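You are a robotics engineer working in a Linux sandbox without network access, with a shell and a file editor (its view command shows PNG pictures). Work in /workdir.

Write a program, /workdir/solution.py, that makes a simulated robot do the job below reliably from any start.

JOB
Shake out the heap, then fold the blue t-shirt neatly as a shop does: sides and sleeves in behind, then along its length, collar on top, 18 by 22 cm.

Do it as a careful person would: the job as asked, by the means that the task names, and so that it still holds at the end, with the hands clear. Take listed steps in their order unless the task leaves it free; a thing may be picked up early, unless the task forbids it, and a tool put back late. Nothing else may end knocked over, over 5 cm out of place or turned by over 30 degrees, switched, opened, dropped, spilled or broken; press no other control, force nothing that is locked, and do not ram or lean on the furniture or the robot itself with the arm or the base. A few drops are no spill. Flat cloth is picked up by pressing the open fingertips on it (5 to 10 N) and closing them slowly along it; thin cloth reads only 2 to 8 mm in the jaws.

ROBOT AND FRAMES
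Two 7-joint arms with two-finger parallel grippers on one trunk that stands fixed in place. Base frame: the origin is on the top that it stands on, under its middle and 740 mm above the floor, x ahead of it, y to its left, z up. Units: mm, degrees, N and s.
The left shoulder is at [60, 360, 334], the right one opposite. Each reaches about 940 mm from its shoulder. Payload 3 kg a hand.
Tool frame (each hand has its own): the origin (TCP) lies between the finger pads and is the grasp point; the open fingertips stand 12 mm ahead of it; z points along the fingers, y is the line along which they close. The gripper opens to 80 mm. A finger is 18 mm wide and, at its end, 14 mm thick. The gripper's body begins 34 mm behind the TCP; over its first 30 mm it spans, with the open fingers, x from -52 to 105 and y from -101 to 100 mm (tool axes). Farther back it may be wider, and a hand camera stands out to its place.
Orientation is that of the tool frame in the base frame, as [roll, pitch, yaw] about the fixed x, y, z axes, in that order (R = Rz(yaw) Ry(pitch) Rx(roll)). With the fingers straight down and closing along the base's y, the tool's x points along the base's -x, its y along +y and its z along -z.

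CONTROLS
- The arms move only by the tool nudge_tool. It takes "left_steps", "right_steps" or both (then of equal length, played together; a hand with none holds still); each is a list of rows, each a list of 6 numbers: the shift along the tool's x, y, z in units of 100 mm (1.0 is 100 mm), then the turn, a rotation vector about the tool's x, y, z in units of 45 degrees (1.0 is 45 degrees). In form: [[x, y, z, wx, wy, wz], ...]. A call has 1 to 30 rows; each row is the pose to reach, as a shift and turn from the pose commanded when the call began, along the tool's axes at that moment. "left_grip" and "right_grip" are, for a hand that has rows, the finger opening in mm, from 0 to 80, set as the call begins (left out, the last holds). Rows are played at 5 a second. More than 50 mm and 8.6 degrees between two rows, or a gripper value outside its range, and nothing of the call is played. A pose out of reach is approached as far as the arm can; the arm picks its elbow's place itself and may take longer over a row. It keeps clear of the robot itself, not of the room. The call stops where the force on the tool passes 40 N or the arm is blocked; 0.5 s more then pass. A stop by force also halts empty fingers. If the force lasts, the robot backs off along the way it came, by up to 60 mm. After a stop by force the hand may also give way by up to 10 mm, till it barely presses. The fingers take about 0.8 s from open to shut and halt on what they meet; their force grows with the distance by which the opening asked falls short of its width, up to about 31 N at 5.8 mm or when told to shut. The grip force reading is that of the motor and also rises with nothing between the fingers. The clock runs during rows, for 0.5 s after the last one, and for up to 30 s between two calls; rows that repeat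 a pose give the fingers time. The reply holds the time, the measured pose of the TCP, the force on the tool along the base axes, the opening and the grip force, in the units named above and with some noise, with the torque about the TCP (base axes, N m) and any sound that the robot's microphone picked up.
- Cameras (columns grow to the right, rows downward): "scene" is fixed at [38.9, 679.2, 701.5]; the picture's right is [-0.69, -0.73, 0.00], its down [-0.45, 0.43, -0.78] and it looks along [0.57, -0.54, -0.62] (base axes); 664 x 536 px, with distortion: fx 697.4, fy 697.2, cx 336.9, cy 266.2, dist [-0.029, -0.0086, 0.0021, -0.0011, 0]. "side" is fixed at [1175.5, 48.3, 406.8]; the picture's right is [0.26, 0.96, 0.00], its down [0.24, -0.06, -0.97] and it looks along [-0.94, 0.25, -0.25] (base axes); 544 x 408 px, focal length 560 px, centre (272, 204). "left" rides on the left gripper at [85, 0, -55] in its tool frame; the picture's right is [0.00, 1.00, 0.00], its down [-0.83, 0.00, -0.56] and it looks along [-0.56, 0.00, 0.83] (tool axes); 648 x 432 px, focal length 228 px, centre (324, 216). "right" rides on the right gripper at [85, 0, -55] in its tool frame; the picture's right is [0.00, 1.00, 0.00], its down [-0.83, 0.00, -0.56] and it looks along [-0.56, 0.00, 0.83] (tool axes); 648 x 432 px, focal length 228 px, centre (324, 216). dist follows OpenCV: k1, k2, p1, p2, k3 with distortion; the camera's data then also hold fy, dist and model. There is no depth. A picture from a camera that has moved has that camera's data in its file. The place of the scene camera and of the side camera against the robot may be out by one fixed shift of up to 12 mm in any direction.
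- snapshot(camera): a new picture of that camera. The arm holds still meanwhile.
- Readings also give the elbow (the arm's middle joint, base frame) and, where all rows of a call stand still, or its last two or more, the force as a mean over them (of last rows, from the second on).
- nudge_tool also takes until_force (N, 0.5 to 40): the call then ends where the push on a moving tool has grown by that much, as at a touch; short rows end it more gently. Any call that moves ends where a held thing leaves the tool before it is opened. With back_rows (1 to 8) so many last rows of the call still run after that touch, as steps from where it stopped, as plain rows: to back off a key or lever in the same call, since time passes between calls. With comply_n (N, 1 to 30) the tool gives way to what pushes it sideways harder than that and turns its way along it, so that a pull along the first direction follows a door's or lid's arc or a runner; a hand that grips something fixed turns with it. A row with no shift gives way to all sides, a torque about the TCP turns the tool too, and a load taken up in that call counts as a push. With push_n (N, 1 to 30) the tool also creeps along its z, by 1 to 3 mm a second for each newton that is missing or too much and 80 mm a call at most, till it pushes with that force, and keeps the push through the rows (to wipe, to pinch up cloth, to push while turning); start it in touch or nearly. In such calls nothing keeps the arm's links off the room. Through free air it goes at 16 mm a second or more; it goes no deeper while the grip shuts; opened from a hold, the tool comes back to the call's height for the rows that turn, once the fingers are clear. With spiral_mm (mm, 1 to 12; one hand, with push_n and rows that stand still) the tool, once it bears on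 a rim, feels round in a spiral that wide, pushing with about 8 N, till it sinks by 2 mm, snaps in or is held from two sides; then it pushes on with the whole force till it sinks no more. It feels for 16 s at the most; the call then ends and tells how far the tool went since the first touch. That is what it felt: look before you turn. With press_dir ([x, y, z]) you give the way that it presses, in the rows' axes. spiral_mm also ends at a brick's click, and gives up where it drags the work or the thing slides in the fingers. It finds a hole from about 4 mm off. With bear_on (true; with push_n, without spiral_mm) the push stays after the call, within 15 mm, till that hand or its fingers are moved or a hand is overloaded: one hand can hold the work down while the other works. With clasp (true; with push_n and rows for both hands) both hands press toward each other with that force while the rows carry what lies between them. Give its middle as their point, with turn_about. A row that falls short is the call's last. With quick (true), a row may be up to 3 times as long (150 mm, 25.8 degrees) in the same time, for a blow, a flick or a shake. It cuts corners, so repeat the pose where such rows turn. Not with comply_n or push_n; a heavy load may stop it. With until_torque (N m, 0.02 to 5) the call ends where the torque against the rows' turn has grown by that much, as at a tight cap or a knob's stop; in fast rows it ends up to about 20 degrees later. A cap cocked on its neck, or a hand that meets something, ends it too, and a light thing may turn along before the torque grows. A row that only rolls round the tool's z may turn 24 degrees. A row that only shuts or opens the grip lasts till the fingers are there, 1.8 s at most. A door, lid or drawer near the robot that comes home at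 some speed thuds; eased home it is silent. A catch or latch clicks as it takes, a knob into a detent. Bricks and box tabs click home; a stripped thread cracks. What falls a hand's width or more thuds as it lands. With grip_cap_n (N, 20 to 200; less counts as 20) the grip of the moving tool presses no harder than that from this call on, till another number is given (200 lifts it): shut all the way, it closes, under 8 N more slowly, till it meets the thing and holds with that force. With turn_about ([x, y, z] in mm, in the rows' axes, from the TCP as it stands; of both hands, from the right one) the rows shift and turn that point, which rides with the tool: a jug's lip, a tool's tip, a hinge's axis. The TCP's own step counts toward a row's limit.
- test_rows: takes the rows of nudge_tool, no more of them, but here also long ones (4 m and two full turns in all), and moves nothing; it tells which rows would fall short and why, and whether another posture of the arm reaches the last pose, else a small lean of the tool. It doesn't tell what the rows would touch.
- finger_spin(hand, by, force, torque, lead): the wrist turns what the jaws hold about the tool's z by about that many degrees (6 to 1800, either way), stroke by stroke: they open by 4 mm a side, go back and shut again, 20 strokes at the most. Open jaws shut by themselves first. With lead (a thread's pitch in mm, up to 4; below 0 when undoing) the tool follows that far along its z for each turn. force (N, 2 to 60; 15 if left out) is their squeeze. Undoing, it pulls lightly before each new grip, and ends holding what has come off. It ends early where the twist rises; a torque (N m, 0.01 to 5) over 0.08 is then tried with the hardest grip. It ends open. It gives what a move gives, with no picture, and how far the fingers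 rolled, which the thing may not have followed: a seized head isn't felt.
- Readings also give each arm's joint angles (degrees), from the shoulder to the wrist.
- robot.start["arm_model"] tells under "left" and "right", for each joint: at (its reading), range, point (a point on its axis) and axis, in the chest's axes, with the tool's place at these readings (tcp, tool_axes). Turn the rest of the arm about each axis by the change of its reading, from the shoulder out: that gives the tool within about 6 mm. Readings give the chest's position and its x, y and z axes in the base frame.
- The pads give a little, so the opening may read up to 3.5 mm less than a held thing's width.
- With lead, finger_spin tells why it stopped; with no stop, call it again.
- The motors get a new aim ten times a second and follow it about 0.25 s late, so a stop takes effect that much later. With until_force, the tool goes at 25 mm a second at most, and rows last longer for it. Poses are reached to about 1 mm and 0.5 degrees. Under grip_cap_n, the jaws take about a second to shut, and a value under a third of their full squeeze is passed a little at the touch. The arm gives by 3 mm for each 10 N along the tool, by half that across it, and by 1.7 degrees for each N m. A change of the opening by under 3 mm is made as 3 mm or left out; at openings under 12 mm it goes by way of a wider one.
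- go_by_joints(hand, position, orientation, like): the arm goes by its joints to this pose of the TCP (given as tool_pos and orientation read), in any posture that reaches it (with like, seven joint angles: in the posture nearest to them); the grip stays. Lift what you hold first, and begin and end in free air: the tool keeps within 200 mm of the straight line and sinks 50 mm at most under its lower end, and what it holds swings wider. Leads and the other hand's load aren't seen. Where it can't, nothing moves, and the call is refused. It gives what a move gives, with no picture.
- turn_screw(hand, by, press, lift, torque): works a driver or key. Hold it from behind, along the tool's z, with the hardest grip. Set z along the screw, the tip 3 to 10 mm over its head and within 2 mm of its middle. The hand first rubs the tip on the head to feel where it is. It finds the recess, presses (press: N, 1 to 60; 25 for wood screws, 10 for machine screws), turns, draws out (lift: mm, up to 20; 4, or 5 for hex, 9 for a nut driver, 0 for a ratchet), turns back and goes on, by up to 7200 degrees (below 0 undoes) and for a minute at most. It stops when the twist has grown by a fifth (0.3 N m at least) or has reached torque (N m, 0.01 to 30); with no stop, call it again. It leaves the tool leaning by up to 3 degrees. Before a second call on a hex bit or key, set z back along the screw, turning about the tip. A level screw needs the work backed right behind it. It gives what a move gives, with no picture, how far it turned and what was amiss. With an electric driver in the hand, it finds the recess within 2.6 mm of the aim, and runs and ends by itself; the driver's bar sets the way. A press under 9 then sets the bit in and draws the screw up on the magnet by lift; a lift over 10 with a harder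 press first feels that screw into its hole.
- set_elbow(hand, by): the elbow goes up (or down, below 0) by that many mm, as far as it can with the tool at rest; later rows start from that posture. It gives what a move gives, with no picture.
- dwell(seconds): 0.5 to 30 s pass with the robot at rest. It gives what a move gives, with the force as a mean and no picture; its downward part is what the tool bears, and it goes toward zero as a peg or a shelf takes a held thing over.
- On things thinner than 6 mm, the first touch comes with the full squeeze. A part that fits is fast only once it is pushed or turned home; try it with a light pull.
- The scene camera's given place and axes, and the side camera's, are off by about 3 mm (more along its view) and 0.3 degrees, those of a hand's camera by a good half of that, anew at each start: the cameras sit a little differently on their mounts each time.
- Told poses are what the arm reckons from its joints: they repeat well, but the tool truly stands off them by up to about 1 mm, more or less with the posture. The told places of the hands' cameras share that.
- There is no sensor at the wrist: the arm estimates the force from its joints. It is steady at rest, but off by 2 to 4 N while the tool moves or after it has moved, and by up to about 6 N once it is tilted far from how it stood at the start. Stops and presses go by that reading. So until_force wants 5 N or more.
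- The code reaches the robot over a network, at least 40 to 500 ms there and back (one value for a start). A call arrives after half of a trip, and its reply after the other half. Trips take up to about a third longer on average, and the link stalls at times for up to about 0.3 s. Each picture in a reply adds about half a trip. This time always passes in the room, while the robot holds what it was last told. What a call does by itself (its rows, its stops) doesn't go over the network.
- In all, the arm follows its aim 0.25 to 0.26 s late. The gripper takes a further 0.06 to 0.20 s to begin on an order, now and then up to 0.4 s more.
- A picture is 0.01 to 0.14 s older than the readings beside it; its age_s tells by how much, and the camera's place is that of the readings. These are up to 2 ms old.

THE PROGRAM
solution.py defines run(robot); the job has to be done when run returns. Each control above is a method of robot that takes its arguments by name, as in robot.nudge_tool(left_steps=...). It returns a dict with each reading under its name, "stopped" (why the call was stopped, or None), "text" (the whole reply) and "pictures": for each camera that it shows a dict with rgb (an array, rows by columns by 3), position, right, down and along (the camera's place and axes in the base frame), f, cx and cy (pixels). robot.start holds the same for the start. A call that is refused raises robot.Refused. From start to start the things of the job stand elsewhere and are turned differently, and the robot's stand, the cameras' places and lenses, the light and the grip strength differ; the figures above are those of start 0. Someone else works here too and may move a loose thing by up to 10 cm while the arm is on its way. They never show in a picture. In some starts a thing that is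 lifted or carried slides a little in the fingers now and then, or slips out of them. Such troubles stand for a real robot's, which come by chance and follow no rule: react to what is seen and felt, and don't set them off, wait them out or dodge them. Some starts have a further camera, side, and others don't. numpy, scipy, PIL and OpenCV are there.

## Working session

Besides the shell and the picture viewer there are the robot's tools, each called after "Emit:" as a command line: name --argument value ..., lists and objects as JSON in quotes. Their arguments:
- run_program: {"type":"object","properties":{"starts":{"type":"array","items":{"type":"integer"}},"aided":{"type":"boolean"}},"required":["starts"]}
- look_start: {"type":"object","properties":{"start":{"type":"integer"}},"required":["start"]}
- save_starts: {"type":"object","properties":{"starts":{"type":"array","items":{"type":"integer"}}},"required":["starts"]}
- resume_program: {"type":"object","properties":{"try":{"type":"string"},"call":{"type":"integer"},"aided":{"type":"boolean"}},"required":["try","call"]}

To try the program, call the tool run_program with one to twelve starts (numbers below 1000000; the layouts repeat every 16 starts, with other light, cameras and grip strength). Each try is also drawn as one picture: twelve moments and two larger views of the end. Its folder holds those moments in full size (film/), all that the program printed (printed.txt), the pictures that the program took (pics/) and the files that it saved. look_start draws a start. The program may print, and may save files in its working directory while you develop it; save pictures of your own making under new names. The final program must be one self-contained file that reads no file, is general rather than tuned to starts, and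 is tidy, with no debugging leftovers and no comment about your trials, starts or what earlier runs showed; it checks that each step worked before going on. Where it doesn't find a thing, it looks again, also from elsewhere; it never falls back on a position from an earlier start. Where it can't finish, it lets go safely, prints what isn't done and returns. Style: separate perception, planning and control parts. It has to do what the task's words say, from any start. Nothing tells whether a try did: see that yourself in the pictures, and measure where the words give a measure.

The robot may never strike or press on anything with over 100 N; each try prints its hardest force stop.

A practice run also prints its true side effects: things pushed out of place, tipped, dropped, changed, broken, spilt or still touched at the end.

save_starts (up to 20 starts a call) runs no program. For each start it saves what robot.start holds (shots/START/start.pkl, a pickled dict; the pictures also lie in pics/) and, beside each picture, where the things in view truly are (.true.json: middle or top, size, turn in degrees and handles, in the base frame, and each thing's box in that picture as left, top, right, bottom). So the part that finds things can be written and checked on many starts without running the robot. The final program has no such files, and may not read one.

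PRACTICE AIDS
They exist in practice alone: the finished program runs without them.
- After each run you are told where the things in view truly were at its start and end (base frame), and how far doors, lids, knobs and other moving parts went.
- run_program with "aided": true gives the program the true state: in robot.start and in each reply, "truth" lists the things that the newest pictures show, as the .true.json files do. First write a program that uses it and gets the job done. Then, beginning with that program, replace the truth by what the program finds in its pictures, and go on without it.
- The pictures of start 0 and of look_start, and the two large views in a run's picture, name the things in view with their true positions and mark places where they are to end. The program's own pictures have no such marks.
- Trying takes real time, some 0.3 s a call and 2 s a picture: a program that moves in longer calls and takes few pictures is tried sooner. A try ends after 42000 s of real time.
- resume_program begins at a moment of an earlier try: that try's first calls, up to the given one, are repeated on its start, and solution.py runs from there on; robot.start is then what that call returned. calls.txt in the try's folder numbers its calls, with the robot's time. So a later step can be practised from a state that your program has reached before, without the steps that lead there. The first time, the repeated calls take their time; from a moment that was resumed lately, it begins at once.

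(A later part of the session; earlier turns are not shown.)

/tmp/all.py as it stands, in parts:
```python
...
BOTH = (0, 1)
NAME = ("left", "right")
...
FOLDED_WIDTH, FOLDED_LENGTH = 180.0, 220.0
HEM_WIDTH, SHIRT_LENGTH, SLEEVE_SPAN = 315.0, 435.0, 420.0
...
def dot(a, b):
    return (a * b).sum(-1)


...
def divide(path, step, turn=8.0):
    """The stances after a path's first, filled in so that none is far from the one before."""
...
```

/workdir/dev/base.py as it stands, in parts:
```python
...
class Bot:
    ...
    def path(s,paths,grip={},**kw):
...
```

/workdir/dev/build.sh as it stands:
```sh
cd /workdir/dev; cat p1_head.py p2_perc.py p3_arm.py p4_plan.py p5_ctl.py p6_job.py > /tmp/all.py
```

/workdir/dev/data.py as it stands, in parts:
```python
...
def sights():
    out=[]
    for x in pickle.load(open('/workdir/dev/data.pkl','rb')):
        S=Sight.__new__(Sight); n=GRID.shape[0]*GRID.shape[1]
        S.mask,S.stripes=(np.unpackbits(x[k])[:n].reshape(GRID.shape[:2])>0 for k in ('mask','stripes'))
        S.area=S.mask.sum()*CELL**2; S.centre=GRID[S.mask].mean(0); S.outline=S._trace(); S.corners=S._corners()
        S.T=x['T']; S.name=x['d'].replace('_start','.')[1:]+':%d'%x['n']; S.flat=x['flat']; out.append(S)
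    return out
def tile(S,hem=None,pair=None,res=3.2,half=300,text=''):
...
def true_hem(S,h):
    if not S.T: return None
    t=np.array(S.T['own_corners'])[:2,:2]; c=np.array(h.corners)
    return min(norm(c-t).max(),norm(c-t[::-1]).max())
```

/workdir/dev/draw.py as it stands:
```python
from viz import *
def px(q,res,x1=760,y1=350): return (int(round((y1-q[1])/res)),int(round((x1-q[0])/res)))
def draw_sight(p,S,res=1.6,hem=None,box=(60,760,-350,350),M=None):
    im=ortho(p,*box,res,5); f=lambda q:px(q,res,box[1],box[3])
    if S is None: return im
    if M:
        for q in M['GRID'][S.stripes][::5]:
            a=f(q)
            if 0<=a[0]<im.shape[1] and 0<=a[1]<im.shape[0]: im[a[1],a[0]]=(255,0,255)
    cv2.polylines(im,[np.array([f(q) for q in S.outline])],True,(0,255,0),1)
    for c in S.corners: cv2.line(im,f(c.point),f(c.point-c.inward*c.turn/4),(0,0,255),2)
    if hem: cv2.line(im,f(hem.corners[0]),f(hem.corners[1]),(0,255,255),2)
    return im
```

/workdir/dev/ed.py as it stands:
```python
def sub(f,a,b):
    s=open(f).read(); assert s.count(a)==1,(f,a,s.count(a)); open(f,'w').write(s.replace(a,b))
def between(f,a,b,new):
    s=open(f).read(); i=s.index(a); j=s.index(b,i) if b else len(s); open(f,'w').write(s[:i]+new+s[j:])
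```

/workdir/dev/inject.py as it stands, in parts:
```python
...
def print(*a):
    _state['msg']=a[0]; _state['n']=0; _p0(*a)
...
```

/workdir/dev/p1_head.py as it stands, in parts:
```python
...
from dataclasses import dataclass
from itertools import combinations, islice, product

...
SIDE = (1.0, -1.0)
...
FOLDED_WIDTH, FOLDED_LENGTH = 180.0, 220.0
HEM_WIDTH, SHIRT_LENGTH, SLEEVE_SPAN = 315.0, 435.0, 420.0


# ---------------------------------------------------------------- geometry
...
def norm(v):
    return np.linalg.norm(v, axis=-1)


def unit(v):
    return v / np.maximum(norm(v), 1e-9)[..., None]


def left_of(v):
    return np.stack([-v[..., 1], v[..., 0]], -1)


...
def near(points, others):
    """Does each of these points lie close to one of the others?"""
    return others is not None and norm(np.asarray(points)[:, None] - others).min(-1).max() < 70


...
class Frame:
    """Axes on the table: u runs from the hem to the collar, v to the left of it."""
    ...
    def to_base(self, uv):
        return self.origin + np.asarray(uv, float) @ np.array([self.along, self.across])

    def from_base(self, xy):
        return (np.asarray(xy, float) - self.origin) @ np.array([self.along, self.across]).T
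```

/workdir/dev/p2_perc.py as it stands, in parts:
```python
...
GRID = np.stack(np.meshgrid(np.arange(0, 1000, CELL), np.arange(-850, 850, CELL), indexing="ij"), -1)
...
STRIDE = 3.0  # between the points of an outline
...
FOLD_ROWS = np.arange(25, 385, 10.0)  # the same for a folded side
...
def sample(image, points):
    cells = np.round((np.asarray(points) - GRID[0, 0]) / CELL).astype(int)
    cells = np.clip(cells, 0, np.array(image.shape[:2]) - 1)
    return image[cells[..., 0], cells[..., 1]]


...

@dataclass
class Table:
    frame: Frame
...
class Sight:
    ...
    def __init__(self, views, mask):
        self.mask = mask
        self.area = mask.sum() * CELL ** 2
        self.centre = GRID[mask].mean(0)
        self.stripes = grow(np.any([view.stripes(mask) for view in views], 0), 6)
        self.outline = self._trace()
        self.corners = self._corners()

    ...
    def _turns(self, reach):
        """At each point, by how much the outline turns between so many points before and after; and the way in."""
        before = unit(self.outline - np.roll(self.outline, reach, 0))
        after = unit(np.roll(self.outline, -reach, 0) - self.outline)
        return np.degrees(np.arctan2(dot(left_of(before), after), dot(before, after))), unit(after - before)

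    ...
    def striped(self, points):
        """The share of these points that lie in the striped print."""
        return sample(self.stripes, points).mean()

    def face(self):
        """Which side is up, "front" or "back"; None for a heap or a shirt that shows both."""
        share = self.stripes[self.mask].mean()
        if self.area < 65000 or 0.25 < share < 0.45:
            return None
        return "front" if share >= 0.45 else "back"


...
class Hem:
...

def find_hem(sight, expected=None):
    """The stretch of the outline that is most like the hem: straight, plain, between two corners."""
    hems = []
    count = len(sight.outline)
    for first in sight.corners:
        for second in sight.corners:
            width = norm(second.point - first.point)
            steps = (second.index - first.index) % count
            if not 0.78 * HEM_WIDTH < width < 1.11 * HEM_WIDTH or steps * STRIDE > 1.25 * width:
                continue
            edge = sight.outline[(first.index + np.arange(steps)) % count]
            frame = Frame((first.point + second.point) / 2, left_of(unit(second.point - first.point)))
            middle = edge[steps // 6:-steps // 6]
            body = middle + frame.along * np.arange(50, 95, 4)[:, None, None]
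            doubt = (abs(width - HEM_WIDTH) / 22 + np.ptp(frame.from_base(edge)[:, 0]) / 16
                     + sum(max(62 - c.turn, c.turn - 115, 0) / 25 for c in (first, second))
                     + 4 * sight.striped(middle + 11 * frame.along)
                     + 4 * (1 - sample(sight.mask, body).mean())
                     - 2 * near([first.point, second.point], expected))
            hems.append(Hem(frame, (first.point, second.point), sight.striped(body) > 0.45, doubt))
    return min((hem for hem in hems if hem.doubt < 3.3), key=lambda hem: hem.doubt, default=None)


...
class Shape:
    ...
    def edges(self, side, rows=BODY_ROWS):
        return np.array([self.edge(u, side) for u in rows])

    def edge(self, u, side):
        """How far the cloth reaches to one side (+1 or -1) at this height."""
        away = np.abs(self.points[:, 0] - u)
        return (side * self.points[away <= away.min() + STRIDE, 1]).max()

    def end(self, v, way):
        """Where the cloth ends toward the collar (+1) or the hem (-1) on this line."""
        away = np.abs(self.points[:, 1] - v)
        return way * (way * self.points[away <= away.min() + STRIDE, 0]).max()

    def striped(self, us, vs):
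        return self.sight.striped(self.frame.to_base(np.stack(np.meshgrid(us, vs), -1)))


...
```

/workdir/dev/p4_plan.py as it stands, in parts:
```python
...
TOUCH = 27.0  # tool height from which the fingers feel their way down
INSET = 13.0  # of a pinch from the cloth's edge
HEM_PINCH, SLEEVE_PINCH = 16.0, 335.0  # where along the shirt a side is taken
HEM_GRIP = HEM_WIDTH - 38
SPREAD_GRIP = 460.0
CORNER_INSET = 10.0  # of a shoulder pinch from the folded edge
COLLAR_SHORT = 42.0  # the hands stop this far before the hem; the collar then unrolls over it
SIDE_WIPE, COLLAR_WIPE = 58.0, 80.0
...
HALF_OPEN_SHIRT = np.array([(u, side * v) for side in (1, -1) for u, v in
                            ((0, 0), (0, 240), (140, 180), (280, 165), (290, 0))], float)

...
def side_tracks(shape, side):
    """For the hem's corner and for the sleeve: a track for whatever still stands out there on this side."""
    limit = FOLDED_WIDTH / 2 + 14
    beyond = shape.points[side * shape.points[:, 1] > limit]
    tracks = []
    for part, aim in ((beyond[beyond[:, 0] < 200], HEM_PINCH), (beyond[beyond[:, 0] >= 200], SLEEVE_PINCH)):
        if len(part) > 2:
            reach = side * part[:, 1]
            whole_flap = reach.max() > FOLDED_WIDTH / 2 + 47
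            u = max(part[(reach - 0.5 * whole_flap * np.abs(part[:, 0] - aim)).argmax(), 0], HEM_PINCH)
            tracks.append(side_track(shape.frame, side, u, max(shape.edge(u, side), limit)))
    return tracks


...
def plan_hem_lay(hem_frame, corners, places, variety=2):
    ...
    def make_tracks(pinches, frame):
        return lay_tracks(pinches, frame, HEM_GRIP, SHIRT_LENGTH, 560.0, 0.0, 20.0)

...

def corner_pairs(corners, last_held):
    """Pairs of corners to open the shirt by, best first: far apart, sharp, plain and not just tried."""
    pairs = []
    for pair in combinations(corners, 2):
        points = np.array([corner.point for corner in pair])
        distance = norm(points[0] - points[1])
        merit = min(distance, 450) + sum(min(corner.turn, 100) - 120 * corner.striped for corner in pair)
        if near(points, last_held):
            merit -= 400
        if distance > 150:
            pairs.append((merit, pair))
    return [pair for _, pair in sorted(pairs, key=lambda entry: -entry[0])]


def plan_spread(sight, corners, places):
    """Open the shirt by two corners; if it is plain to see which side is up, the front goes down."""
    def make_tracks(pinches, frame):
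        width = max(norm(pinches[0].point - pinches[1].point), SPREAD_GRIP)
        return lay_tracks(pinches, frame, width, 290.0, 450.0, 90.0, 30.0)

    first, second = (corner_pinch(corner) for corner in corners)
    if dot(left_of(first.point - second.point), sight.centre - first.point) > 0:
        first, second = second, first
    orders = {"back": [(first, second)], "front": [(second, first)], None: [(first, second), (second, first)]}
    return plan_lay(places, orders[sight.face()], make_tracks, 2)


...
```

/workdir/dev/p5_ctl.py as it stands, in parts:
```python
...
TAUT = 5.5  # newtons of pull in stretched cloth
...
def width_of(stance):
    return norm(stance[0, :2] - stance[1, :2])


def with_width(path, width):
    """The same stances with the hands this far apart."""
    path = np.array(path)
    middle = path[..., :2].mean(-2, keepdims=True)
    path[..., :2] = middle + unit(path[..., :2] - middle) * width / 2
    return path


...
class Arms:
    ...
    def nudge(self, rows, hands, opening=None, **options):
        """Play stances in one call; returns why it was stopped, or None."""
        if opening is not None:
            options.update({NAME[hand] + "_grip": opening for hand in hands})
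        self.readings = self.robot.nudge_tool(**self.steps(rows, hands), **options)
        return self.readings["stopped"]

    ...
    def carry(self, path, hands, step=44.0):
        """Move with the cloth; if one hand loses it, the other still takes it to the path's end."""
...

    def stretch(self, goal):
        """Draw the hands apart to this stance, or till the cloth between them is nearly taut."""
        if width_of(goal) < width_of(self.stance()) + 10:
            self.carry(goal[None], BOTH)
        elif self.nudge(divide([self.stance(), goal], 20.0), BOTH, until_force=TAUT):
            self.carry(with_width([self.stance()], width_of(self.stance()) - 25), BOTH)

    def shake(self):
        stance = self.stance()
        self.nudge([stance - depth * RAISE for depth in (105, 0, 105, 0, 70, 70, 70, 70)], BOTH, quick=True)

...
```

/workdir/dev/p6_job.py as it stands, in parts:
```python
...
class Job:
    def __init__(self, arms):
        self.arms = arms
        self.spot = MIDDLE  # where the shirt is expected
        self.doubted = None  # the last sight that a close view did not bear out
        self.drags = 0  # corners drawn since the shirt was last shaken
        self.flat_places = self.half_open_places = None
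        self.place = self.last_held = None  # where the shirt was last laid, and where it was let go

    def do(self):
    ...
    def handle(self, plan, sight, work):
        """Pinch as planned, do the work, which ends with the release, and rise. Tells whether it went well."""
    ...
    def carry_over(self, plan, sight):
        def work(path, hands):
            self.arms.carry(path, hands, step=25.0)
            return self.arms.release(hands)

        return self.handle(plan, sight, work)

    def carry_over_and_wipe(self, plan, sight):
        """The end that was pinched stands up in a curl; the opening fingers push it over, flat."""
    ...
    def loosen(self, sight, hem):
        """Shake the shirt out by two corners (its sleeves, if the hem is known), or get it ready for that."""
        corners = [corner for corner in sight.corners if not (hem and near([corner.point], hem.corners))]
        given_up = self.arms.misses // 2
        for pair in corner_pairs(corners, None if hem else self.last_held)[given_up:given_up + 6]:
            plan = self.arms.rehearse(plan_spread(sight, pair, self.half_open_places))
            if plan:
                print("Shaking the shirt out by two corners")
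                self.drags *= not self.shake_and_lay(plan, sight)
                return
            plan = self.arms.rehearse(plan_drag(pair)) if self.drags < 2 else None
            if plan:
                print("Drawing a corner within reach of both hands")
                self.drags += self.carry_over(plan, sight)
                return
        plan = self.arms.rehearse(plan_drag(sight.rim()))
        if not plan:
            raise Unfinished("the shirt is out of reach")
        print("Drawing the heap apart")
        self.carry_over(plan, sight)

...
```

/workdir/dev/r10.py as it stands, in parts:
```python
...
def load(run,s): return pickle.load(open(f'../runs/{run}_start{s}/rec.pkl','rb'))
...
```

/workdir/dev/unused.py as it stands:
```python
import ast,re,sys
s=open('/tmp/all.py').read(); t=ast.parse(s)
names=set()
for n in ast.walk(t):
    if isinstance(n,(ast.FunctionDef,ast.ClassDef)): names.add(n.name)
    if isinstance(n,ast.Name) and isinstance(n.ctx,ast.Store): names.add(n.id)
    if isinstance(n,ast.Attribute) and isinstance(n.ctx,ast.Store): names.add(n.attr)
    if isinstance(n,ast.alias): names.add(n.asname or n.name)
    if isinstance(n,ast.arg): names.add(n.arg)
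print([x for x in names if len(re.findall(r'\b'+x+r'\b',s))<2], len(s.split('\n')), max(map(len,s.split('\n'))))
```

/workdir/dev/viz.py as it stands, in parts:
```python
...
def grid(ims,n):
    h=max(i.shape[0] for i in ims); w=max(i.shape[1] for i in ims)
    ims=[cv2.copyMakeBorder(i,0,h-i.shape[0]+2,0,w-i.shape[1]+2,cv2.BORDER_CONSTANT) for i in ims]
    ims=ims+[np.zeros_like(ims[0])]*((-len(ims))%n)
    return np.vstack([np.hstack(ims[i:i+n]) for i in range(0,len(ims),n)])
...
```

```bash
cd /workdir/dev; cat > /tmp/e.py <<'E'
from ed import *
f='p2_perc.py'
between(f,'def find_hem(','@dataclass\nclass Guide','''def extent(points, u, side):
    """How far an outline reaches to one side (+1 or -1) at this value of its first coordinate."""
    away = np.abs(points[:, 0] - u)
    return (side * points[away <= away.min() + STRIDE, 1]).max()


def find_hem(sight, expected=None):
    """The stretch of the outline that is most like the hem: straight, plain, far from an armpit, the body square to it."""
    hems = []
    count = len(sight.outline)
    for first, second in permutations(sight.corners, 2):
        width = norm(second.point - first.point)
        steps = (second.index - first.index) % count
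        if not 0.78 * HEM_WIDTH < width < 1.11 * HEM_WIDTH or steps * STRIDE > 1.25 * width:
            continue
        frame = Frame((first.point + second.point) / 2, left_of(unit(second.point - first.point)))
        edge = sight.outline[(first.index + np.arange(steps)) % count]
        middle = edge[steps // 6:-steps // 6]
        body = middle + frame.along * np.arange(50, 95, 4)[:, None, None]
        points = frame.from_base(sight.outline)
        sides = np.array([extent(points, u, side) for u in range(40, 161, 30) for side in SIDE])
        pinches = frame.to_base([(INSET, side * (width / 2 - INSET)) for side in SIDE])
        doubt = (abs(width - HEM_WIDTH + 12) / 25 + np.ptp(frame.from_base(edge)[:, 0]) / 16
                 + sum(max(62 - c.turn, c.turn - 115, 0) / 25 + c.sleeve for c in (first, second))
                 + 4 * sight.striped(middle + 11 * frame.along)
                 + 4 * (1 - sample(sight.mask, body).mean()) + 4 * (1 - sample(sight.mask, pinches).mean())
                 + np.interp(np.abs(sides - HEM_WIDTH / 2).mean(), (8, 24), (-1.5, 0))
                 - 2 * near([first.point, second.point], expected))
        hems.append(Hem(frame, (first.point, second.point), sight.striped(body) > 0.45, doubt))
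    return min((hem for hem in hems if hem.doubt < 3.3), key=lambda hem: hem.doubt, default=None)


''')
between(f,'    def edge(self, u, side):','    def striped(self, us, vs)','''    def edge(self, u, side):
        """How far the cloth reaches to one side (+1 or -1) at this height."""
        return extent(self.points, u, side)

    def end(self, v, way):
        """Where the cloth ends toward the collar (+1) or the hem (-1) on this line."""
        return way * extent(self.points[:, ::-1], v, way)

''')
sub('p1_head.py','combinations, islice, product','combinations, islice, permutations, product')
sub('p1_head.py','315.0, 435.0, 420.0\n','315.0, 435.0, 420.0\nINSET = 13.0  # of a pinch from the cloth\'s edge\n')
sub('p4_plan.py',"INSET = 13.0  # of a pinch from the cloth's edge\n","")
E
PYTHONPATH=. python /tmp/e.py; sh build.sh; cat > /tmp/h2.py <<'E'
import sys; sys.path.insert(0,'/workdir/dev')
from data import *
A=[S for S in sights() if S.area>45000]
good=[];bad=[];none=[];unk=[]
for S in A:
    h=find_hem(S); e=true_hem(S,h) if h else None
    (none if not h else unk if e is None else good if e<50 else bad).append((S,h))
print(len(good),len(bad),len(none),len(unk))
print('good',np.round(np.percentile([h.doubt for S,h in good],[0,50,80,90,95,100]),1))
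print('bad',[(S.name,round(h.doubt,1)) for S,h in bad])
odd=[tile(S,h,text='' if not h else '%.1f'%h.doubt) for S,h in bad+[x for x in good+unk if x[1].doubt>0.9]]
print(len(odd))
cv2.imwrite('/workdir/v/a.png',grid(odd[:64],8))
cv2.imwrite('/workdir/v/b.png',grid([tile(S,None,(corner_pairs(S.corners,None) or [None])[0]) for S,h in none][:64],8))
E
python /tmp/h2.py
```

```text
110 4 43 66
good [-1.1 -0.4  0.2  0.5  1.6  3.2]
bad [('13.88:155', np.float64(3.3)), ('15.115:261', np.float64(3.3)), ('15.118:407', np.float64(2.0)), ('15.120:348', np.float64(1.7))]
29
```

View /workdir/v/a.png

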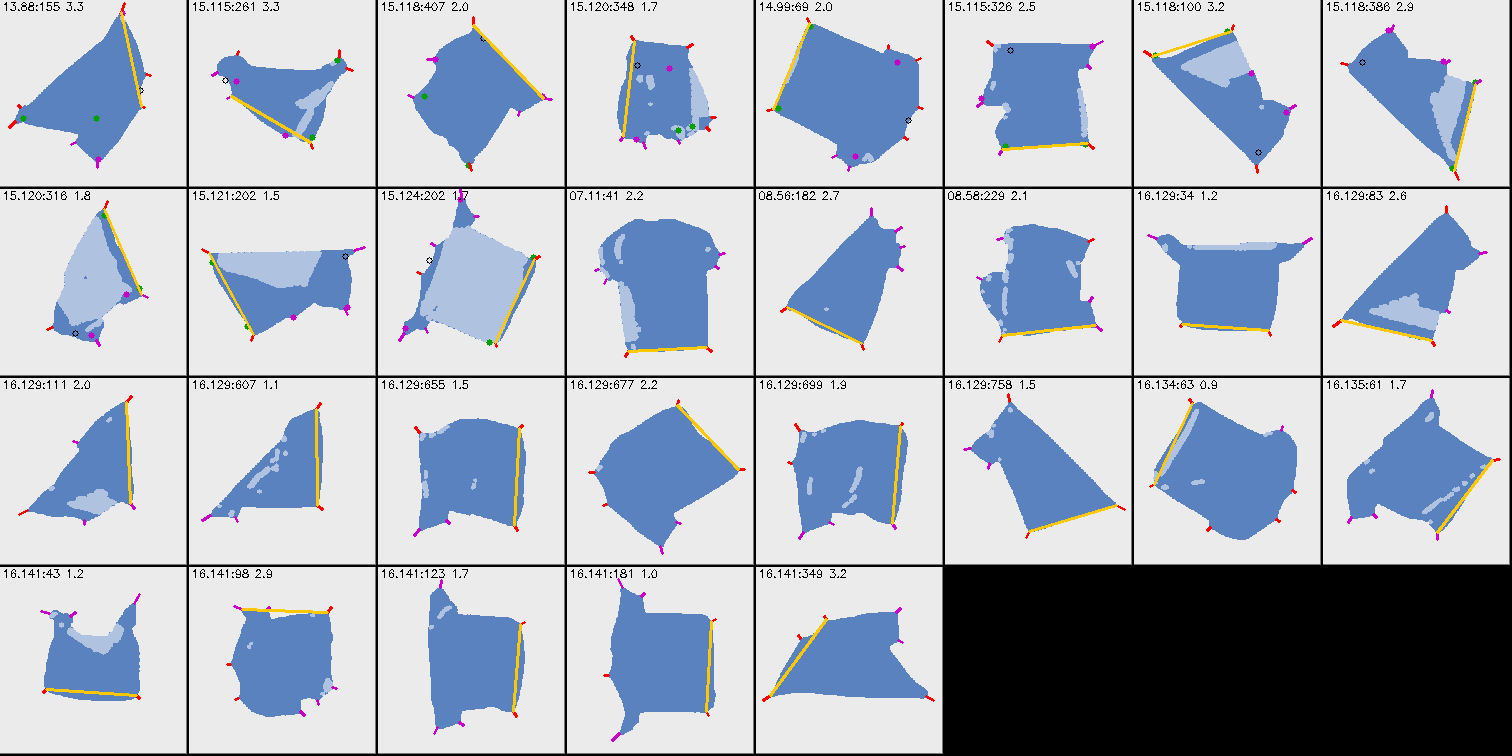

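View /workdir/v/b.png

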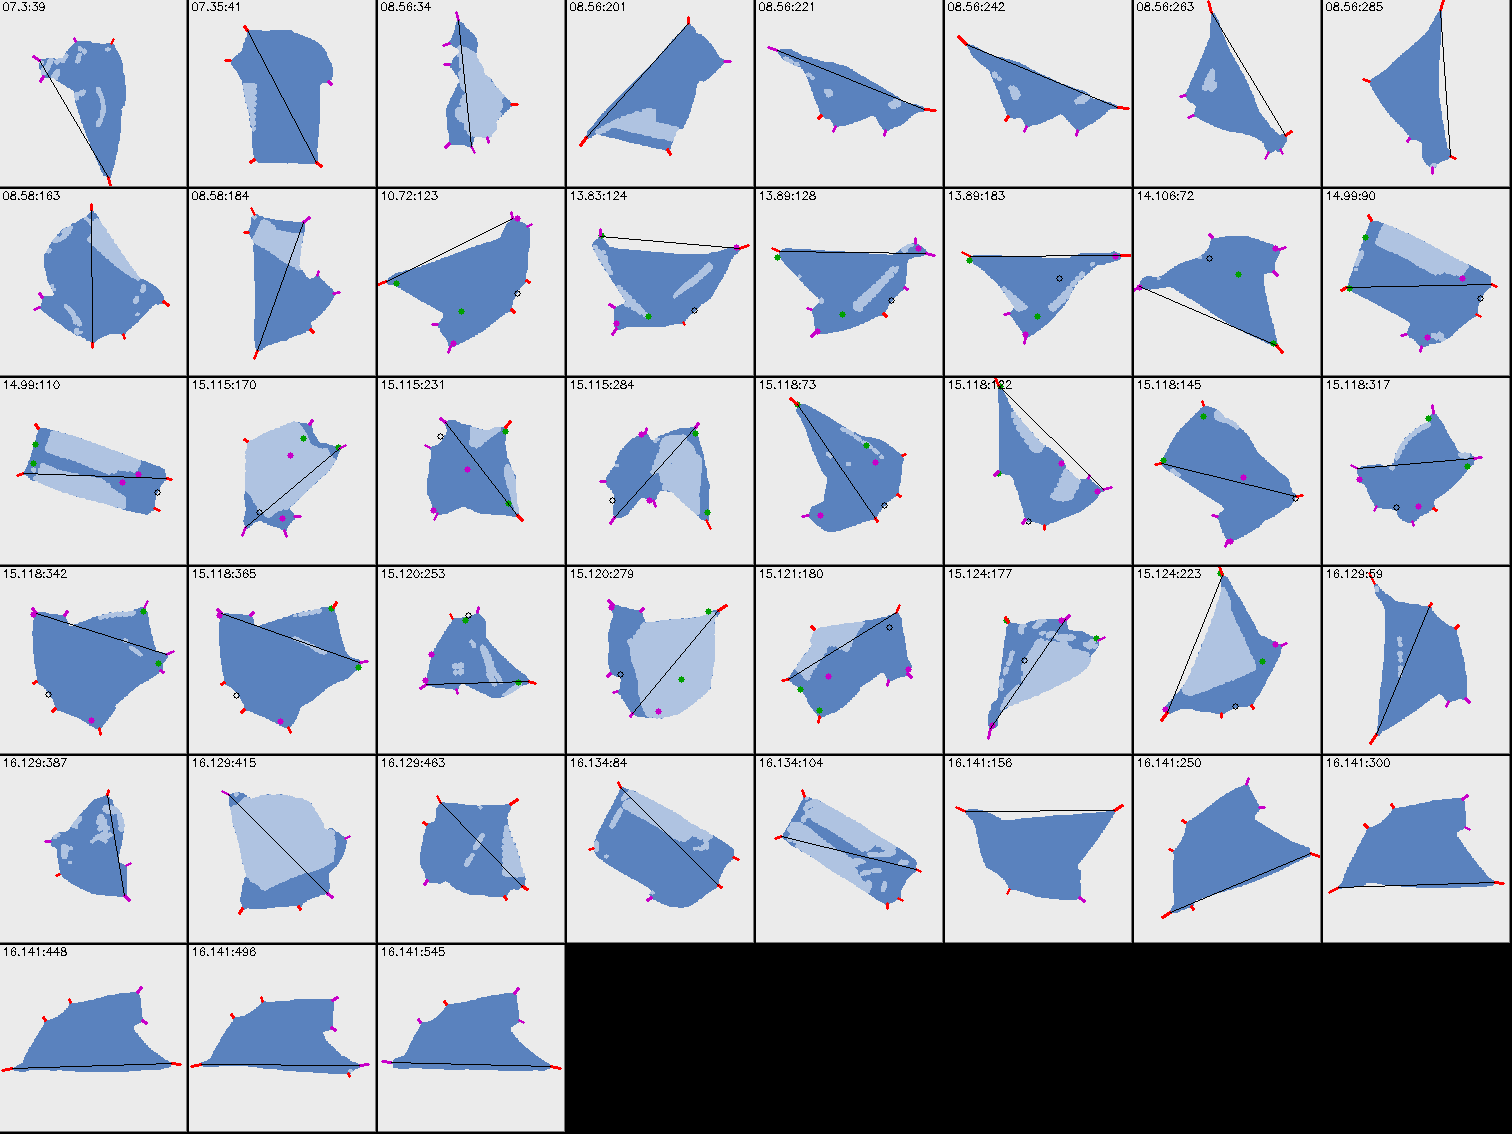

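```bash
cd /workdir/dev; cat > /tmp/s.py <<'E'
import pickle,glob,numpy as np
out=[]
for f in sorted(glob.glob('/workdir/runs/01[0-5]_*/rec.pkl')):
    R=[r for r in pickle.load(open(f,'rb')) if r[0]=='nudge_tool']
    for i,(n,k,r) in enumerate(R):
        if k.get('until_force'):
            p=R[i-1][2]
            def pull(r):
                l=np.array(r['right_tool_pos'][:2])-r['left_tool_pos'][:2]; w=np.linalg.norm(l)
                return (np.array(r['left_ft_force'][:2])-r['right_ft_force'][:2])@l/w,w
            (a,w0),(b,w1)=pull(p),pull(r)
            out.append((round(w1),round(w0),round(a,1),round(b,1),round(b-a,1),bool(r['stopped']),f.split('/')[3]))
for o in sorted(out):
    if o[5]: print(o)
print('not stopped',[(o[0],o[4]) for o in sorted(out) if not o[5]])
E
python /tmp/s.py | sed 's/np.float64//g'
```

```text
(189, 141, (-0.2), (6.2), (6.4), True, '015_start120')
(216, 186, (0.8), (6.4), (5.6), True, '015_start118')
(262, 220, (2.1), (6.0), (3.9), True, '015_start120')
(266, 247, (1.5), (4.4), (2.9), True, '010_start77')
(293, 237, (0.7), (7.1), (6.4), True, '015_start115')
(295, 235, (0.8), (7.7), (6.9), True, '015_start121')
(308, 243, (0.3), (7.3), (7.0), True, '015_start118')
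(314, 236, (2.8), (9.2), (6.4), True, '015_start120')
(333, 292, (0.1), (6.1), (6.0), True, '015_start118')
(346, 258, (0.5), (7.7), (7.2), True, '015_start115')
(368, 306, (-1.7), (4.6), (6.2), True, '015_start120')
(375, 264, (0.3), (10.5), (10.2), True, '015_start124')
(409, 215, (-2.0), (-1.3), (0.7), True, '013_start87')
(421, 353, (-1.7), (-0.8), (0.9), True, '015_start115')
(430, 405, (-1.1), (1.8), (2.9), True, '015_start115')
(438, 367, (-0.3), (6.1), (6.4), True, '015_start115')
(450, 212, (1.1), (6.6), (5.4), True, '014_start102')
(454, 381, (0.4), (1.8), (1.4), True, '013_start89')
not stopped [(275, (3.9)), (275, (3.1)), (276, (6.5)), (276, (2.1)), (276, (2.5)), (277, (1.9)), (277, (2.6)), (277, (5.3)), (277, (3.8)), (277, (2.9)), (277, (1.4)), (459, (3.0)), (459, (0.6)), (459, (1.1)), (459, (3.1)), (459, (2.1)), (459, (0.6)), (459, (4.7)), (459, (2.8)), (459, (3.5)), (459, (-1.5)), (459, (2.2)), (459, (3.4)), (459, (3.5)), (459, (4.2)), (459, (4.0)), (459, (3.0)), (459, (3.5)), (459, (2.1)), (459, (3.4)), (459, (2.6)), (459, (3.5)), (459, (1.0)), (460, (2.3)), (460, (4.2)), (460, (-0.1)), (460, (6.4)), (460, (0.5)), (460, (3.8)), (460, (3.7)), (460, (-1.2)), (460, (2.8)), (460, (4.4)), (460, (1.3)), (460, (2.5)), (460, (4.7)), (460, (2.3)), (460, (1.0)), (460, (1.4)), (460, (1.3)), (460, (1.6)), (460, (4.0)), (460, (0.2)), (460, (3.5)), (460, (2.2)), (460, (5.0)), (460, (2.5)), (460, (3.6)), (460, (1.2)), (460, (1.6)), (460, (0.6)), (460, (0.9)), (460, (4.1)), (461, (5.0)), (461, (3.0)), (461, (-0.2)), (461, (4.6)), (461, (0.1)), (462, (3.9)), (462, (0.1))]
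```

```bash
cd /workdir/dev; cat > /tmp/e.py <<'E'
from ed import *
sub('p2_perc.py','hem.doubt < 3.3','hem.doubt < 2.8')
sub('p2_perc.py','''"""The stretch of the outline that is most like the hem: straight, plain, far from an armpit, the body square to it."""''','''"""The stretch of the outline most like the hem: straight, plain, far from an armpit, square to the sides."""''')
f='p4_plan.py'
sub(f,'COLLAR_SHORT = 42.0','COLLAR_SHORT = 36.0')
sub(f,'((0, 0), (0, 240), (140, 180), (280, 165), (290, 0))','((0, 0), (0, 240), (140, 180), (310, 165), (320, 0))')
sub(f,'SPREAD_GRIP = 460.0\n','SPREAD_GRIP, SPREAD_LENGTH = 460.0, 330.0  # of the shirt as it hangs by its sleeves\n')
sub(f,'width, 290.0, 450.0, 90.0, 30.0)','width, SPREAD_LENGTH, SPREAD_LENGTH + 135, 90.0, 30.0)')
sub(f,'SHIRT_LENGTH, 560.0, 0.0, 20.0)','SHIRT_LENGTH, SHIRT_LENGTH + 125, 0.0, 20.0)')
sub(f,'    limit = FOLDED_WIDTH / 2 + 14\n','    limit = np.clip(np.median(shape.edges(side, FOLD_ROWS)) + 16, FOLDED_WIDTH / 2 + 14, FOLDED_WIDTH / 2 + 24)\n')
between(f,'def corner_pairs(','def plan_spread','''def corner_pairs(sight, corners, tried, attempt):
    """Pairs of corners to open the shirt by, best first: far apart, sharp, plain and not just tried.

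    Chance has more of a say with each attempt, so that the choice cannot go round in a circle.
    """
    luck = np.random.default_rng(attempt).normal(0, 8 * min(attempt, 6), len(corners))
    merits = luck + [min(c.turn, 100) - 120 * c.striped + 30 * c.sleeve * sight.opened for c in corners]
    pairs = []
    for i, j in combinations(range(len(corners)), 2):
        points = np.array([corners[i].point, corners[j].point])
        distance = norm(points[0] - points[1])
        if distance > 150:
            pairs.append((min(distance, 450) + merits[i] + merits[j] - 400 * near(points, tried), i, j))
    return [(corners[i], corners[j]) for _, i, j in sorted(pairs, reverse=True)]


''')
sub('p2_perc.py','''        self.centre = GRID[mask].mean(0)
''','''        self.opened = self.area > 65000  # no longer a heap
        self.centre = GRID[mask].mean(0)
''')
sub('p2_perc.py','if self.area < 65000 or 0.25','if not self.opened or 0.25')
sub('data.py','S.centre=GRID','S.opened=S.area>65000; S.centre=GRID')
f='p5_ctl.py'
between(f,'    def stretch(self, goal):','    def shake(self):','''    def pull(self):
        """How hard the hands are drawn toward each other."""
        left, right = (np.array(self.readings[name + "_ft_force"][:2]) for name in NAME)
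        stance = self.stance()
        return dot(left - right, unit(stance[1, :2] - stance[0, :2]))

    def stretch(self, goal):
        """Draw the hands apart to this stance, or till the cloth between them is nearly taut.

        The force reading errs while the arms move, so a stop counts only if the pull lasts at rest.
        """
        loose = self.pull()
        for _ in range(5):
            if width_of(goal) < width_of(self.stance()) + 10:
                return self.carry(goal[None], BOTH)
            if not self.nudge(divide([self.stance(), goal], 20.0), BOTH, until_force=TAUT):
                return
            if self.pull() > loose + 0.6 * TAUT:
                return self.carry(with_width([self.stance()], width_of(self.stance()) - 25), BOTH)

''')
f='p6_job.py'
sub(f,'''        self.drags = 0  # corners drawn since the shirt was last shaken
''','''        self.drags = 0  # corners drawn since the shirt was last shaken
        self.spreads = 0  # how often it was shaken out by two corners
        self.repeated = False  # the last time by the corners that it had been let go by
''')
sub(f,'''        return self.handle(plan, sight, work)

    def can_fold_at''','''        laid = self.handle(plan, sight, work)
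        if not laid:
            plan.place.merit -= 30
        return laid

    def can_fold_at''')
sub(f,'''        for pair in corner_pairs(corners, None if hem else self.last_held)[given_up:given_up + 6]:
''','''        tried = self.last_held if self.repeated or not hem else None
        for pair in corner_pairs(sight, corners, tried, self.spreads)[given_up:given_up + 6]:
''')
sub(f,'''                print("Shaking the shirt out by two corners")
''','''                print("Shaking the shirt out by two corners")
                self.spreads += 1
                self.repeated = near([corner.point for corner in pair], self.last_held)
''')
E
PYTHONPATH=. python /tmp/e.py; sh build.sh; cat > /tmp/h3.py <<'E'
import sys; sys.path.insert(0,'/workdir/dev')
from data import *
A=sights()
def kind(S,p):
    t=np.array(S.T['own_corners'])[:,:2]; out=''
    for c in p:
        d=norm(t-c.point); out+='HHSS'[d.argmin()]+str(d.argmin()) if d.min()<55 else '--'
    return out
from collections import Counter
H=[S for S in A if S.area<45000 and S.T]
C=Counter()
for S in H:
    P=corner_pairs(S,S.corners,None,0); k=kind(S,P[0]) if P else None; C[k]+=1
    if k not in('S2S3','S3S2'): print(S.name,k)
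print(C)
H=[S for S in A if S.area<45000 and int(S.name.split(':')[1])<16]
cv2.imwrite('/workdir/v/a.png',grid([tile(S,None,(corner_pairs(S,S.corners,None,0) or [None])[0],res=2.6,half=170) for S in H[-96:]],12))
E
python /tmp/h3.py
```

```text
14.101:184 --H0
14.102:168 H1H0
14.103:149 ----
14.104:184 ----
14.105:136 ----
14.108:158 H1--
14.109:134 H1H0
14.111:136 ----
14.96:159 H0H1
14.98:194 ----
14.99:132 --H0
14.99:143 --H0
15.113:151 ----
15.114:166 --H0
15.115:142 --H1
15.116:160 ----
15.118:260 H1--
15.118:286 H1H0
15.119:180 --H0
15.120:196 --H0
15.120:225 H1H0
15.121:153 H1--
15.121:360 ----
15.123:159 H0H1
15.124:147 --S3
15.125:144 ----
15.126:148 --H0
Counter({'S3S2': 40, '----': 9, '--H0': 7, 'S2S3': 4, 'H1H0': 4, 'H1--': 3, 'H0H1': 2, '--H1': 1, '--S3': 1})
```

View /workdir/v/a.png

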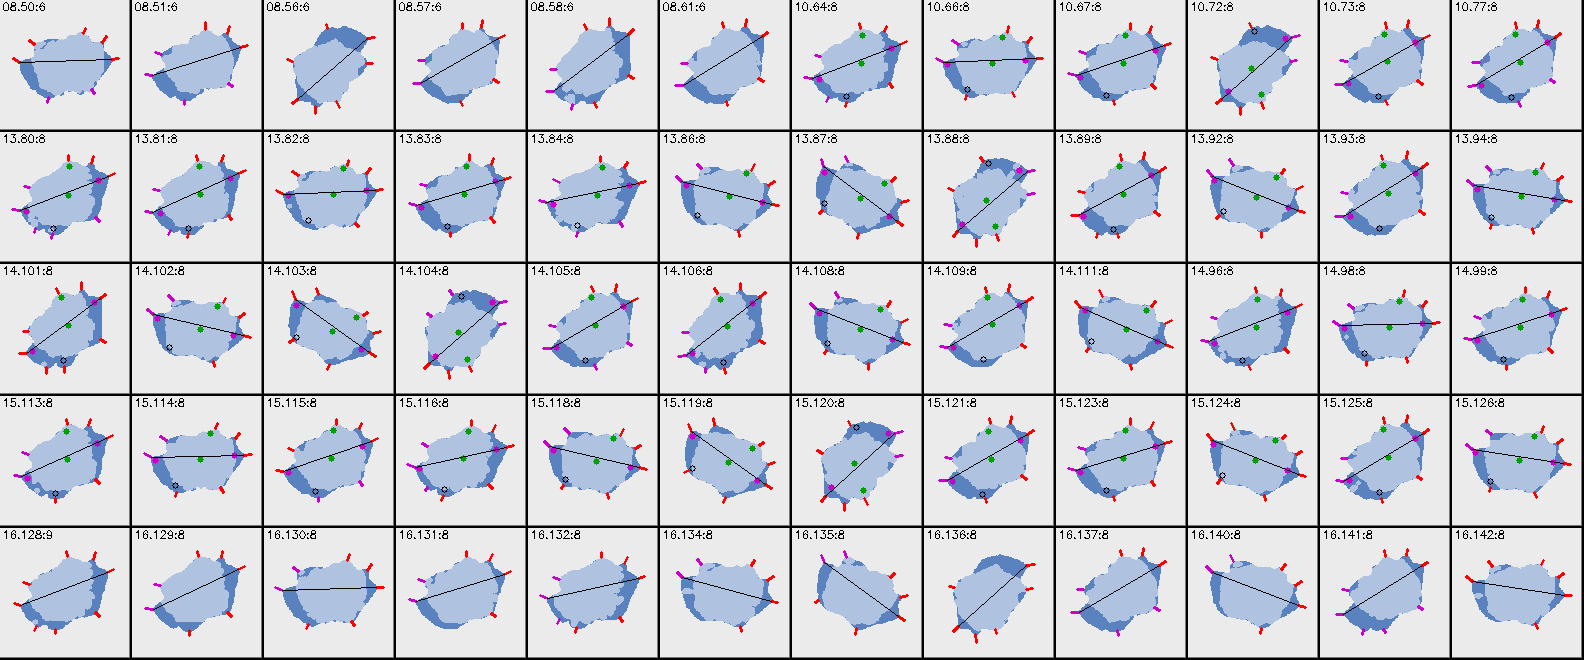

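```bash
cd /workdir/dev; cat > /tmp/h4.py <<'E'
import sys; sys.path.insert(0,'/workdir/dev')
from data import *
M=[]
for S in sights():
    if S.area<45000 and int(S.name.split(':')[1])<12:
        P=corner_pairs(S,S.corners,None,0)
        m=[norm(a.point-b.point)+sum(min(c.turn,100)-120*c.striped for c in (a,b)) for a,b in P[:2]]
        M.append((round(m[0]-m[1]),S.name))
print(sorted(M)[:12],len(M))
E
python /tmp/h4.py; python unused.py; ls ../shots; nproc; time python fake2.py 9 3 2>&1 | tail -40
```

```text
[(6, '14.106:8'), (26, '14.111:8'), (41, '16.141:8'), (43, '13.89:8'), (43, '16.128:9'), (45, '10.64:8'), (46, '13.84:8'), (51, '13.81:8'), (52, '13.87:8'), (52, '15.116:8'), (53, '10.73:8'), (53, '14.101:8')] 60
[] 1313 120
0
1
10
11
12
13
14
15
2
3
4
5
6
7
8
9
2
===== 9
Shaking the shirt out by two corners
Shaking the shirt out by its hem
Folding a side in
     low slack -4 [111. 150.  88. -89. -28.   0.] [ 167. -167.   88.   91.  -23.    6.]
Folding a side in
Folding the collar end over
     low slack -1 [ 395. -211.   42.    1.  -24.   -0.] [ 209. -215.   42.    1.  -17.  -18.]
     low slack -10 [ 395. -223.   90.    1.  -24.   -0.] [ 209. -226.   90.    1.  -20.  -18.]
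Smoothing the collar
The shirt measures 197 by 219 mm
The shirt is folded
  clock 137 cpu 26
===== 3
Shaking the shirt out by two corners
Shaking the shirt out by its hem
Folding a side in
Folding a side in
Folding the collar end over
Smoothing the collar
The shirt measures 195 by 217 mm
The shirt is folded
  clock 136 cpu 19
real	0m46.033s
user	0m40.973s
sys	0m5.259s
```

```bash
cd /workdir/dev; cat > /tmp/h5.py <<'E'
import sys; sys.path.insert(0,'/workdir/dev')
from data import *
for S in sights():
    if S.name in('14.106:8','14.111:8','16.141:8','13.89:8'):
        sh,_=S._turns(9); wd,_=S._turns(16)
        print(S.name,[(c.point.round().astype(int).tolist(),round(sh[c.index]),round(wd[c.index]),round(float(c.striped),1)) for c in S.corners])
        for a,b in corner_pairs(S,S.corners,None,0)[:3]: print('   ',a.point.round(),b.point.round(),round(norm(a.point-b.point)),round(norm(a.point-b.point)+sum(min(c.turn,100)-120*c.striped for c in (a,b))))
E
python /tmp/h5.py
```

```text
13.89:8 [([204, 20], 38, 34, 0.1), ([262, -77], 51, 60, 1.0), ([367, -89], 69, 57, 0.0), ([397, -48], 74, 43, 0.4), ([396, 9], 60, 43, 1.0), ([312, 106], 57, 48, 1.0), ([251, 120], 76, 72, 0.0), ([205, 71], 45, 37, 0.0)]
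    [367. -89.] [251. 120.] 239 385
    [367. -89.] [205.  71.] 228 342
    [397. -48.] [251. 120.] 222 319
14.106:8 [([386, 465], 57, 51, 0.0), ([459, 374], 43, 58, 0.0), ([570, 373], 75, 70, 0.0), ([591, 423], 68, 33, 0.7), ([580, 484], 48, 56, 1.0), ([480, 558], 60, 40, 1.0), ([420, 564], 74, 78, 0.3), ([386, 513], 43, 28, 0.0)]
    [570. 373.] [420. 564.] 243 356
    [570. 373.] [386. 513.] 232 350
    [386. 465.] [570. 373.] 206 338
14.111:8 [([512, 68], 73, 64, 0.0), ([567, 70], 80, 40, 0.1), ([612, 106], 64, 56, 1.0), ([638, 233], 66, 48, 1.0), ([611, 291], 75, 79, 0.0), ([503, 269], 42, 42, 1.0), ([462, 159], 46, 54, 0.2)]
    [512.  68.] [611. 291.] 243 396
    [567.  70.] [611. 291.] 225 370
    [611. 291.] [462. 159.] 198 305
16.141:8 [([307, 226], 41, 43, 0.0), ([367, 136], 49, 61, 1.0), ([471, 126], 69, 59, 0.0), ([498, 167], 69, 38, 0.6), ([495, 222], 60, 41, 1.0), ([407, 318], 62, 51, 1.0), ([346, 330], 77, 80, 0.0), ([304, 280], 51, 35, 0.0)]
    [471. 126.] [346. 330.] 240 388
    [471. 126.] [304. 280.] 227 347
    [307. 226.] [471. 126.] 193 305
```

```bash
cd /workdir/dev; (python fake2.py 0 1 2 4 5 6 7 > /tmp/f1.txt 2>&1 &) ; python fake2.py 8 10 11 12 13 14 15 > /tmp/f2.txt 2>&1; sleep 20; cat /tmp/f1.txt /tmp/f2.txt | grep -v "Folding\|Smoothing\|measures" | cut -c1-120
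```

```text
===== 0
Shaking the shirt out by two corners
Shaking the shirt out by its hem
The shirt is folded
  clock 131 cpu 20
===== 1
Shaking the shirt out by two corners
Shaking the shirt out by its hem
The shirt is folded
  clock 143 cpu 20
===== 2
Shaking the shirt out by two corners
Shaking the shirt out by its hem
The shirt is folded
  clock 131 cpu 17
===== 4
Shaking the shirt out by two corners
Shaking the shirt out by its hem
The shirt is folded
  clock 136 cpu 19
===== 5
Shaking the shirt out by two corners
     low slack -27 [403. 509.  27. -52.  -0.  -0.] [523. 352.  27.  92.  12.   0.]
     low slack -27 [403. 509.  27. -52.  -0.  -0.] [523. 352.  27.  92.  12.  -0.]
     low slack -27 [403. 509.  27. -52.  -0.  -0.] [523. 352.  27.  92.  12.  -0.]
     low slack -27 [403. 509.  31. -52.  -0.  -0.] [523. 352.  31.  92.  12.  -0.]
     low slack -20 [403. 509.  41. -52.  -0.  -0.] [523. 352.  41.  98.  12.  -4.]
Shaking the shirt out by its hem
The shirt is folded
  clock 133 cpu 18
===== 6
Shaking the shirt out by two corners
Shaking the shirt out by its hem
The shirt is folded
  clock 148 cpu 21
===== 7
Shaking the shirt out by two corners
Shaking the shirt out by its hem
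The shirt is folded
  clock 140 cpu 20
===== 8
Shaking the shirt out by two corners
Shaking the shirt out by its hem
The shirt is folded
  clock 134 cpu 15
===== 10
Drawing a corner within reach of both hands
Shaking the shirt out by two corners
Shaking the shirt out by its hem
The shirt is folded
  clock 159 cpu 22
===== 11
Shaking the shirt out by two corners
Shaking the shirt out by its hem
The shirt is folded
  clock 141 cpu 20
===== 12
Shaking the shirt out by two corners
Shaking the shirt out by its hem
The shirt is folded
  clock 129 cpu 18
===== 13
Shaking the shirt out by two corners
Shaking the shirt out by its hem
     low slack -4 [169. 115.  80. -89. -15.   0.] [ 219. -206.   80.   76.  -23.    5.]
     low slack -6 [260. 188.  57.   1. -12.  -0.] [438. 190.  57.   1. -24.   0.]
The shirt is folded
  clock 140 cpu 34
===== 14
Shaking the shirt out by two corners
Shaking the shirt out by its hem
The shirt is folded
  clock 133 cpu 19
===== 15
Shaking the shirt out by two corners
Shaking the shirt out by its hem
The shirt is folded
  clock 139 cpu 18
```

```bash
cd /workdir/dev; cat /tmp/all.py shim.py > ../solution.py
```

```text
(no output)
```

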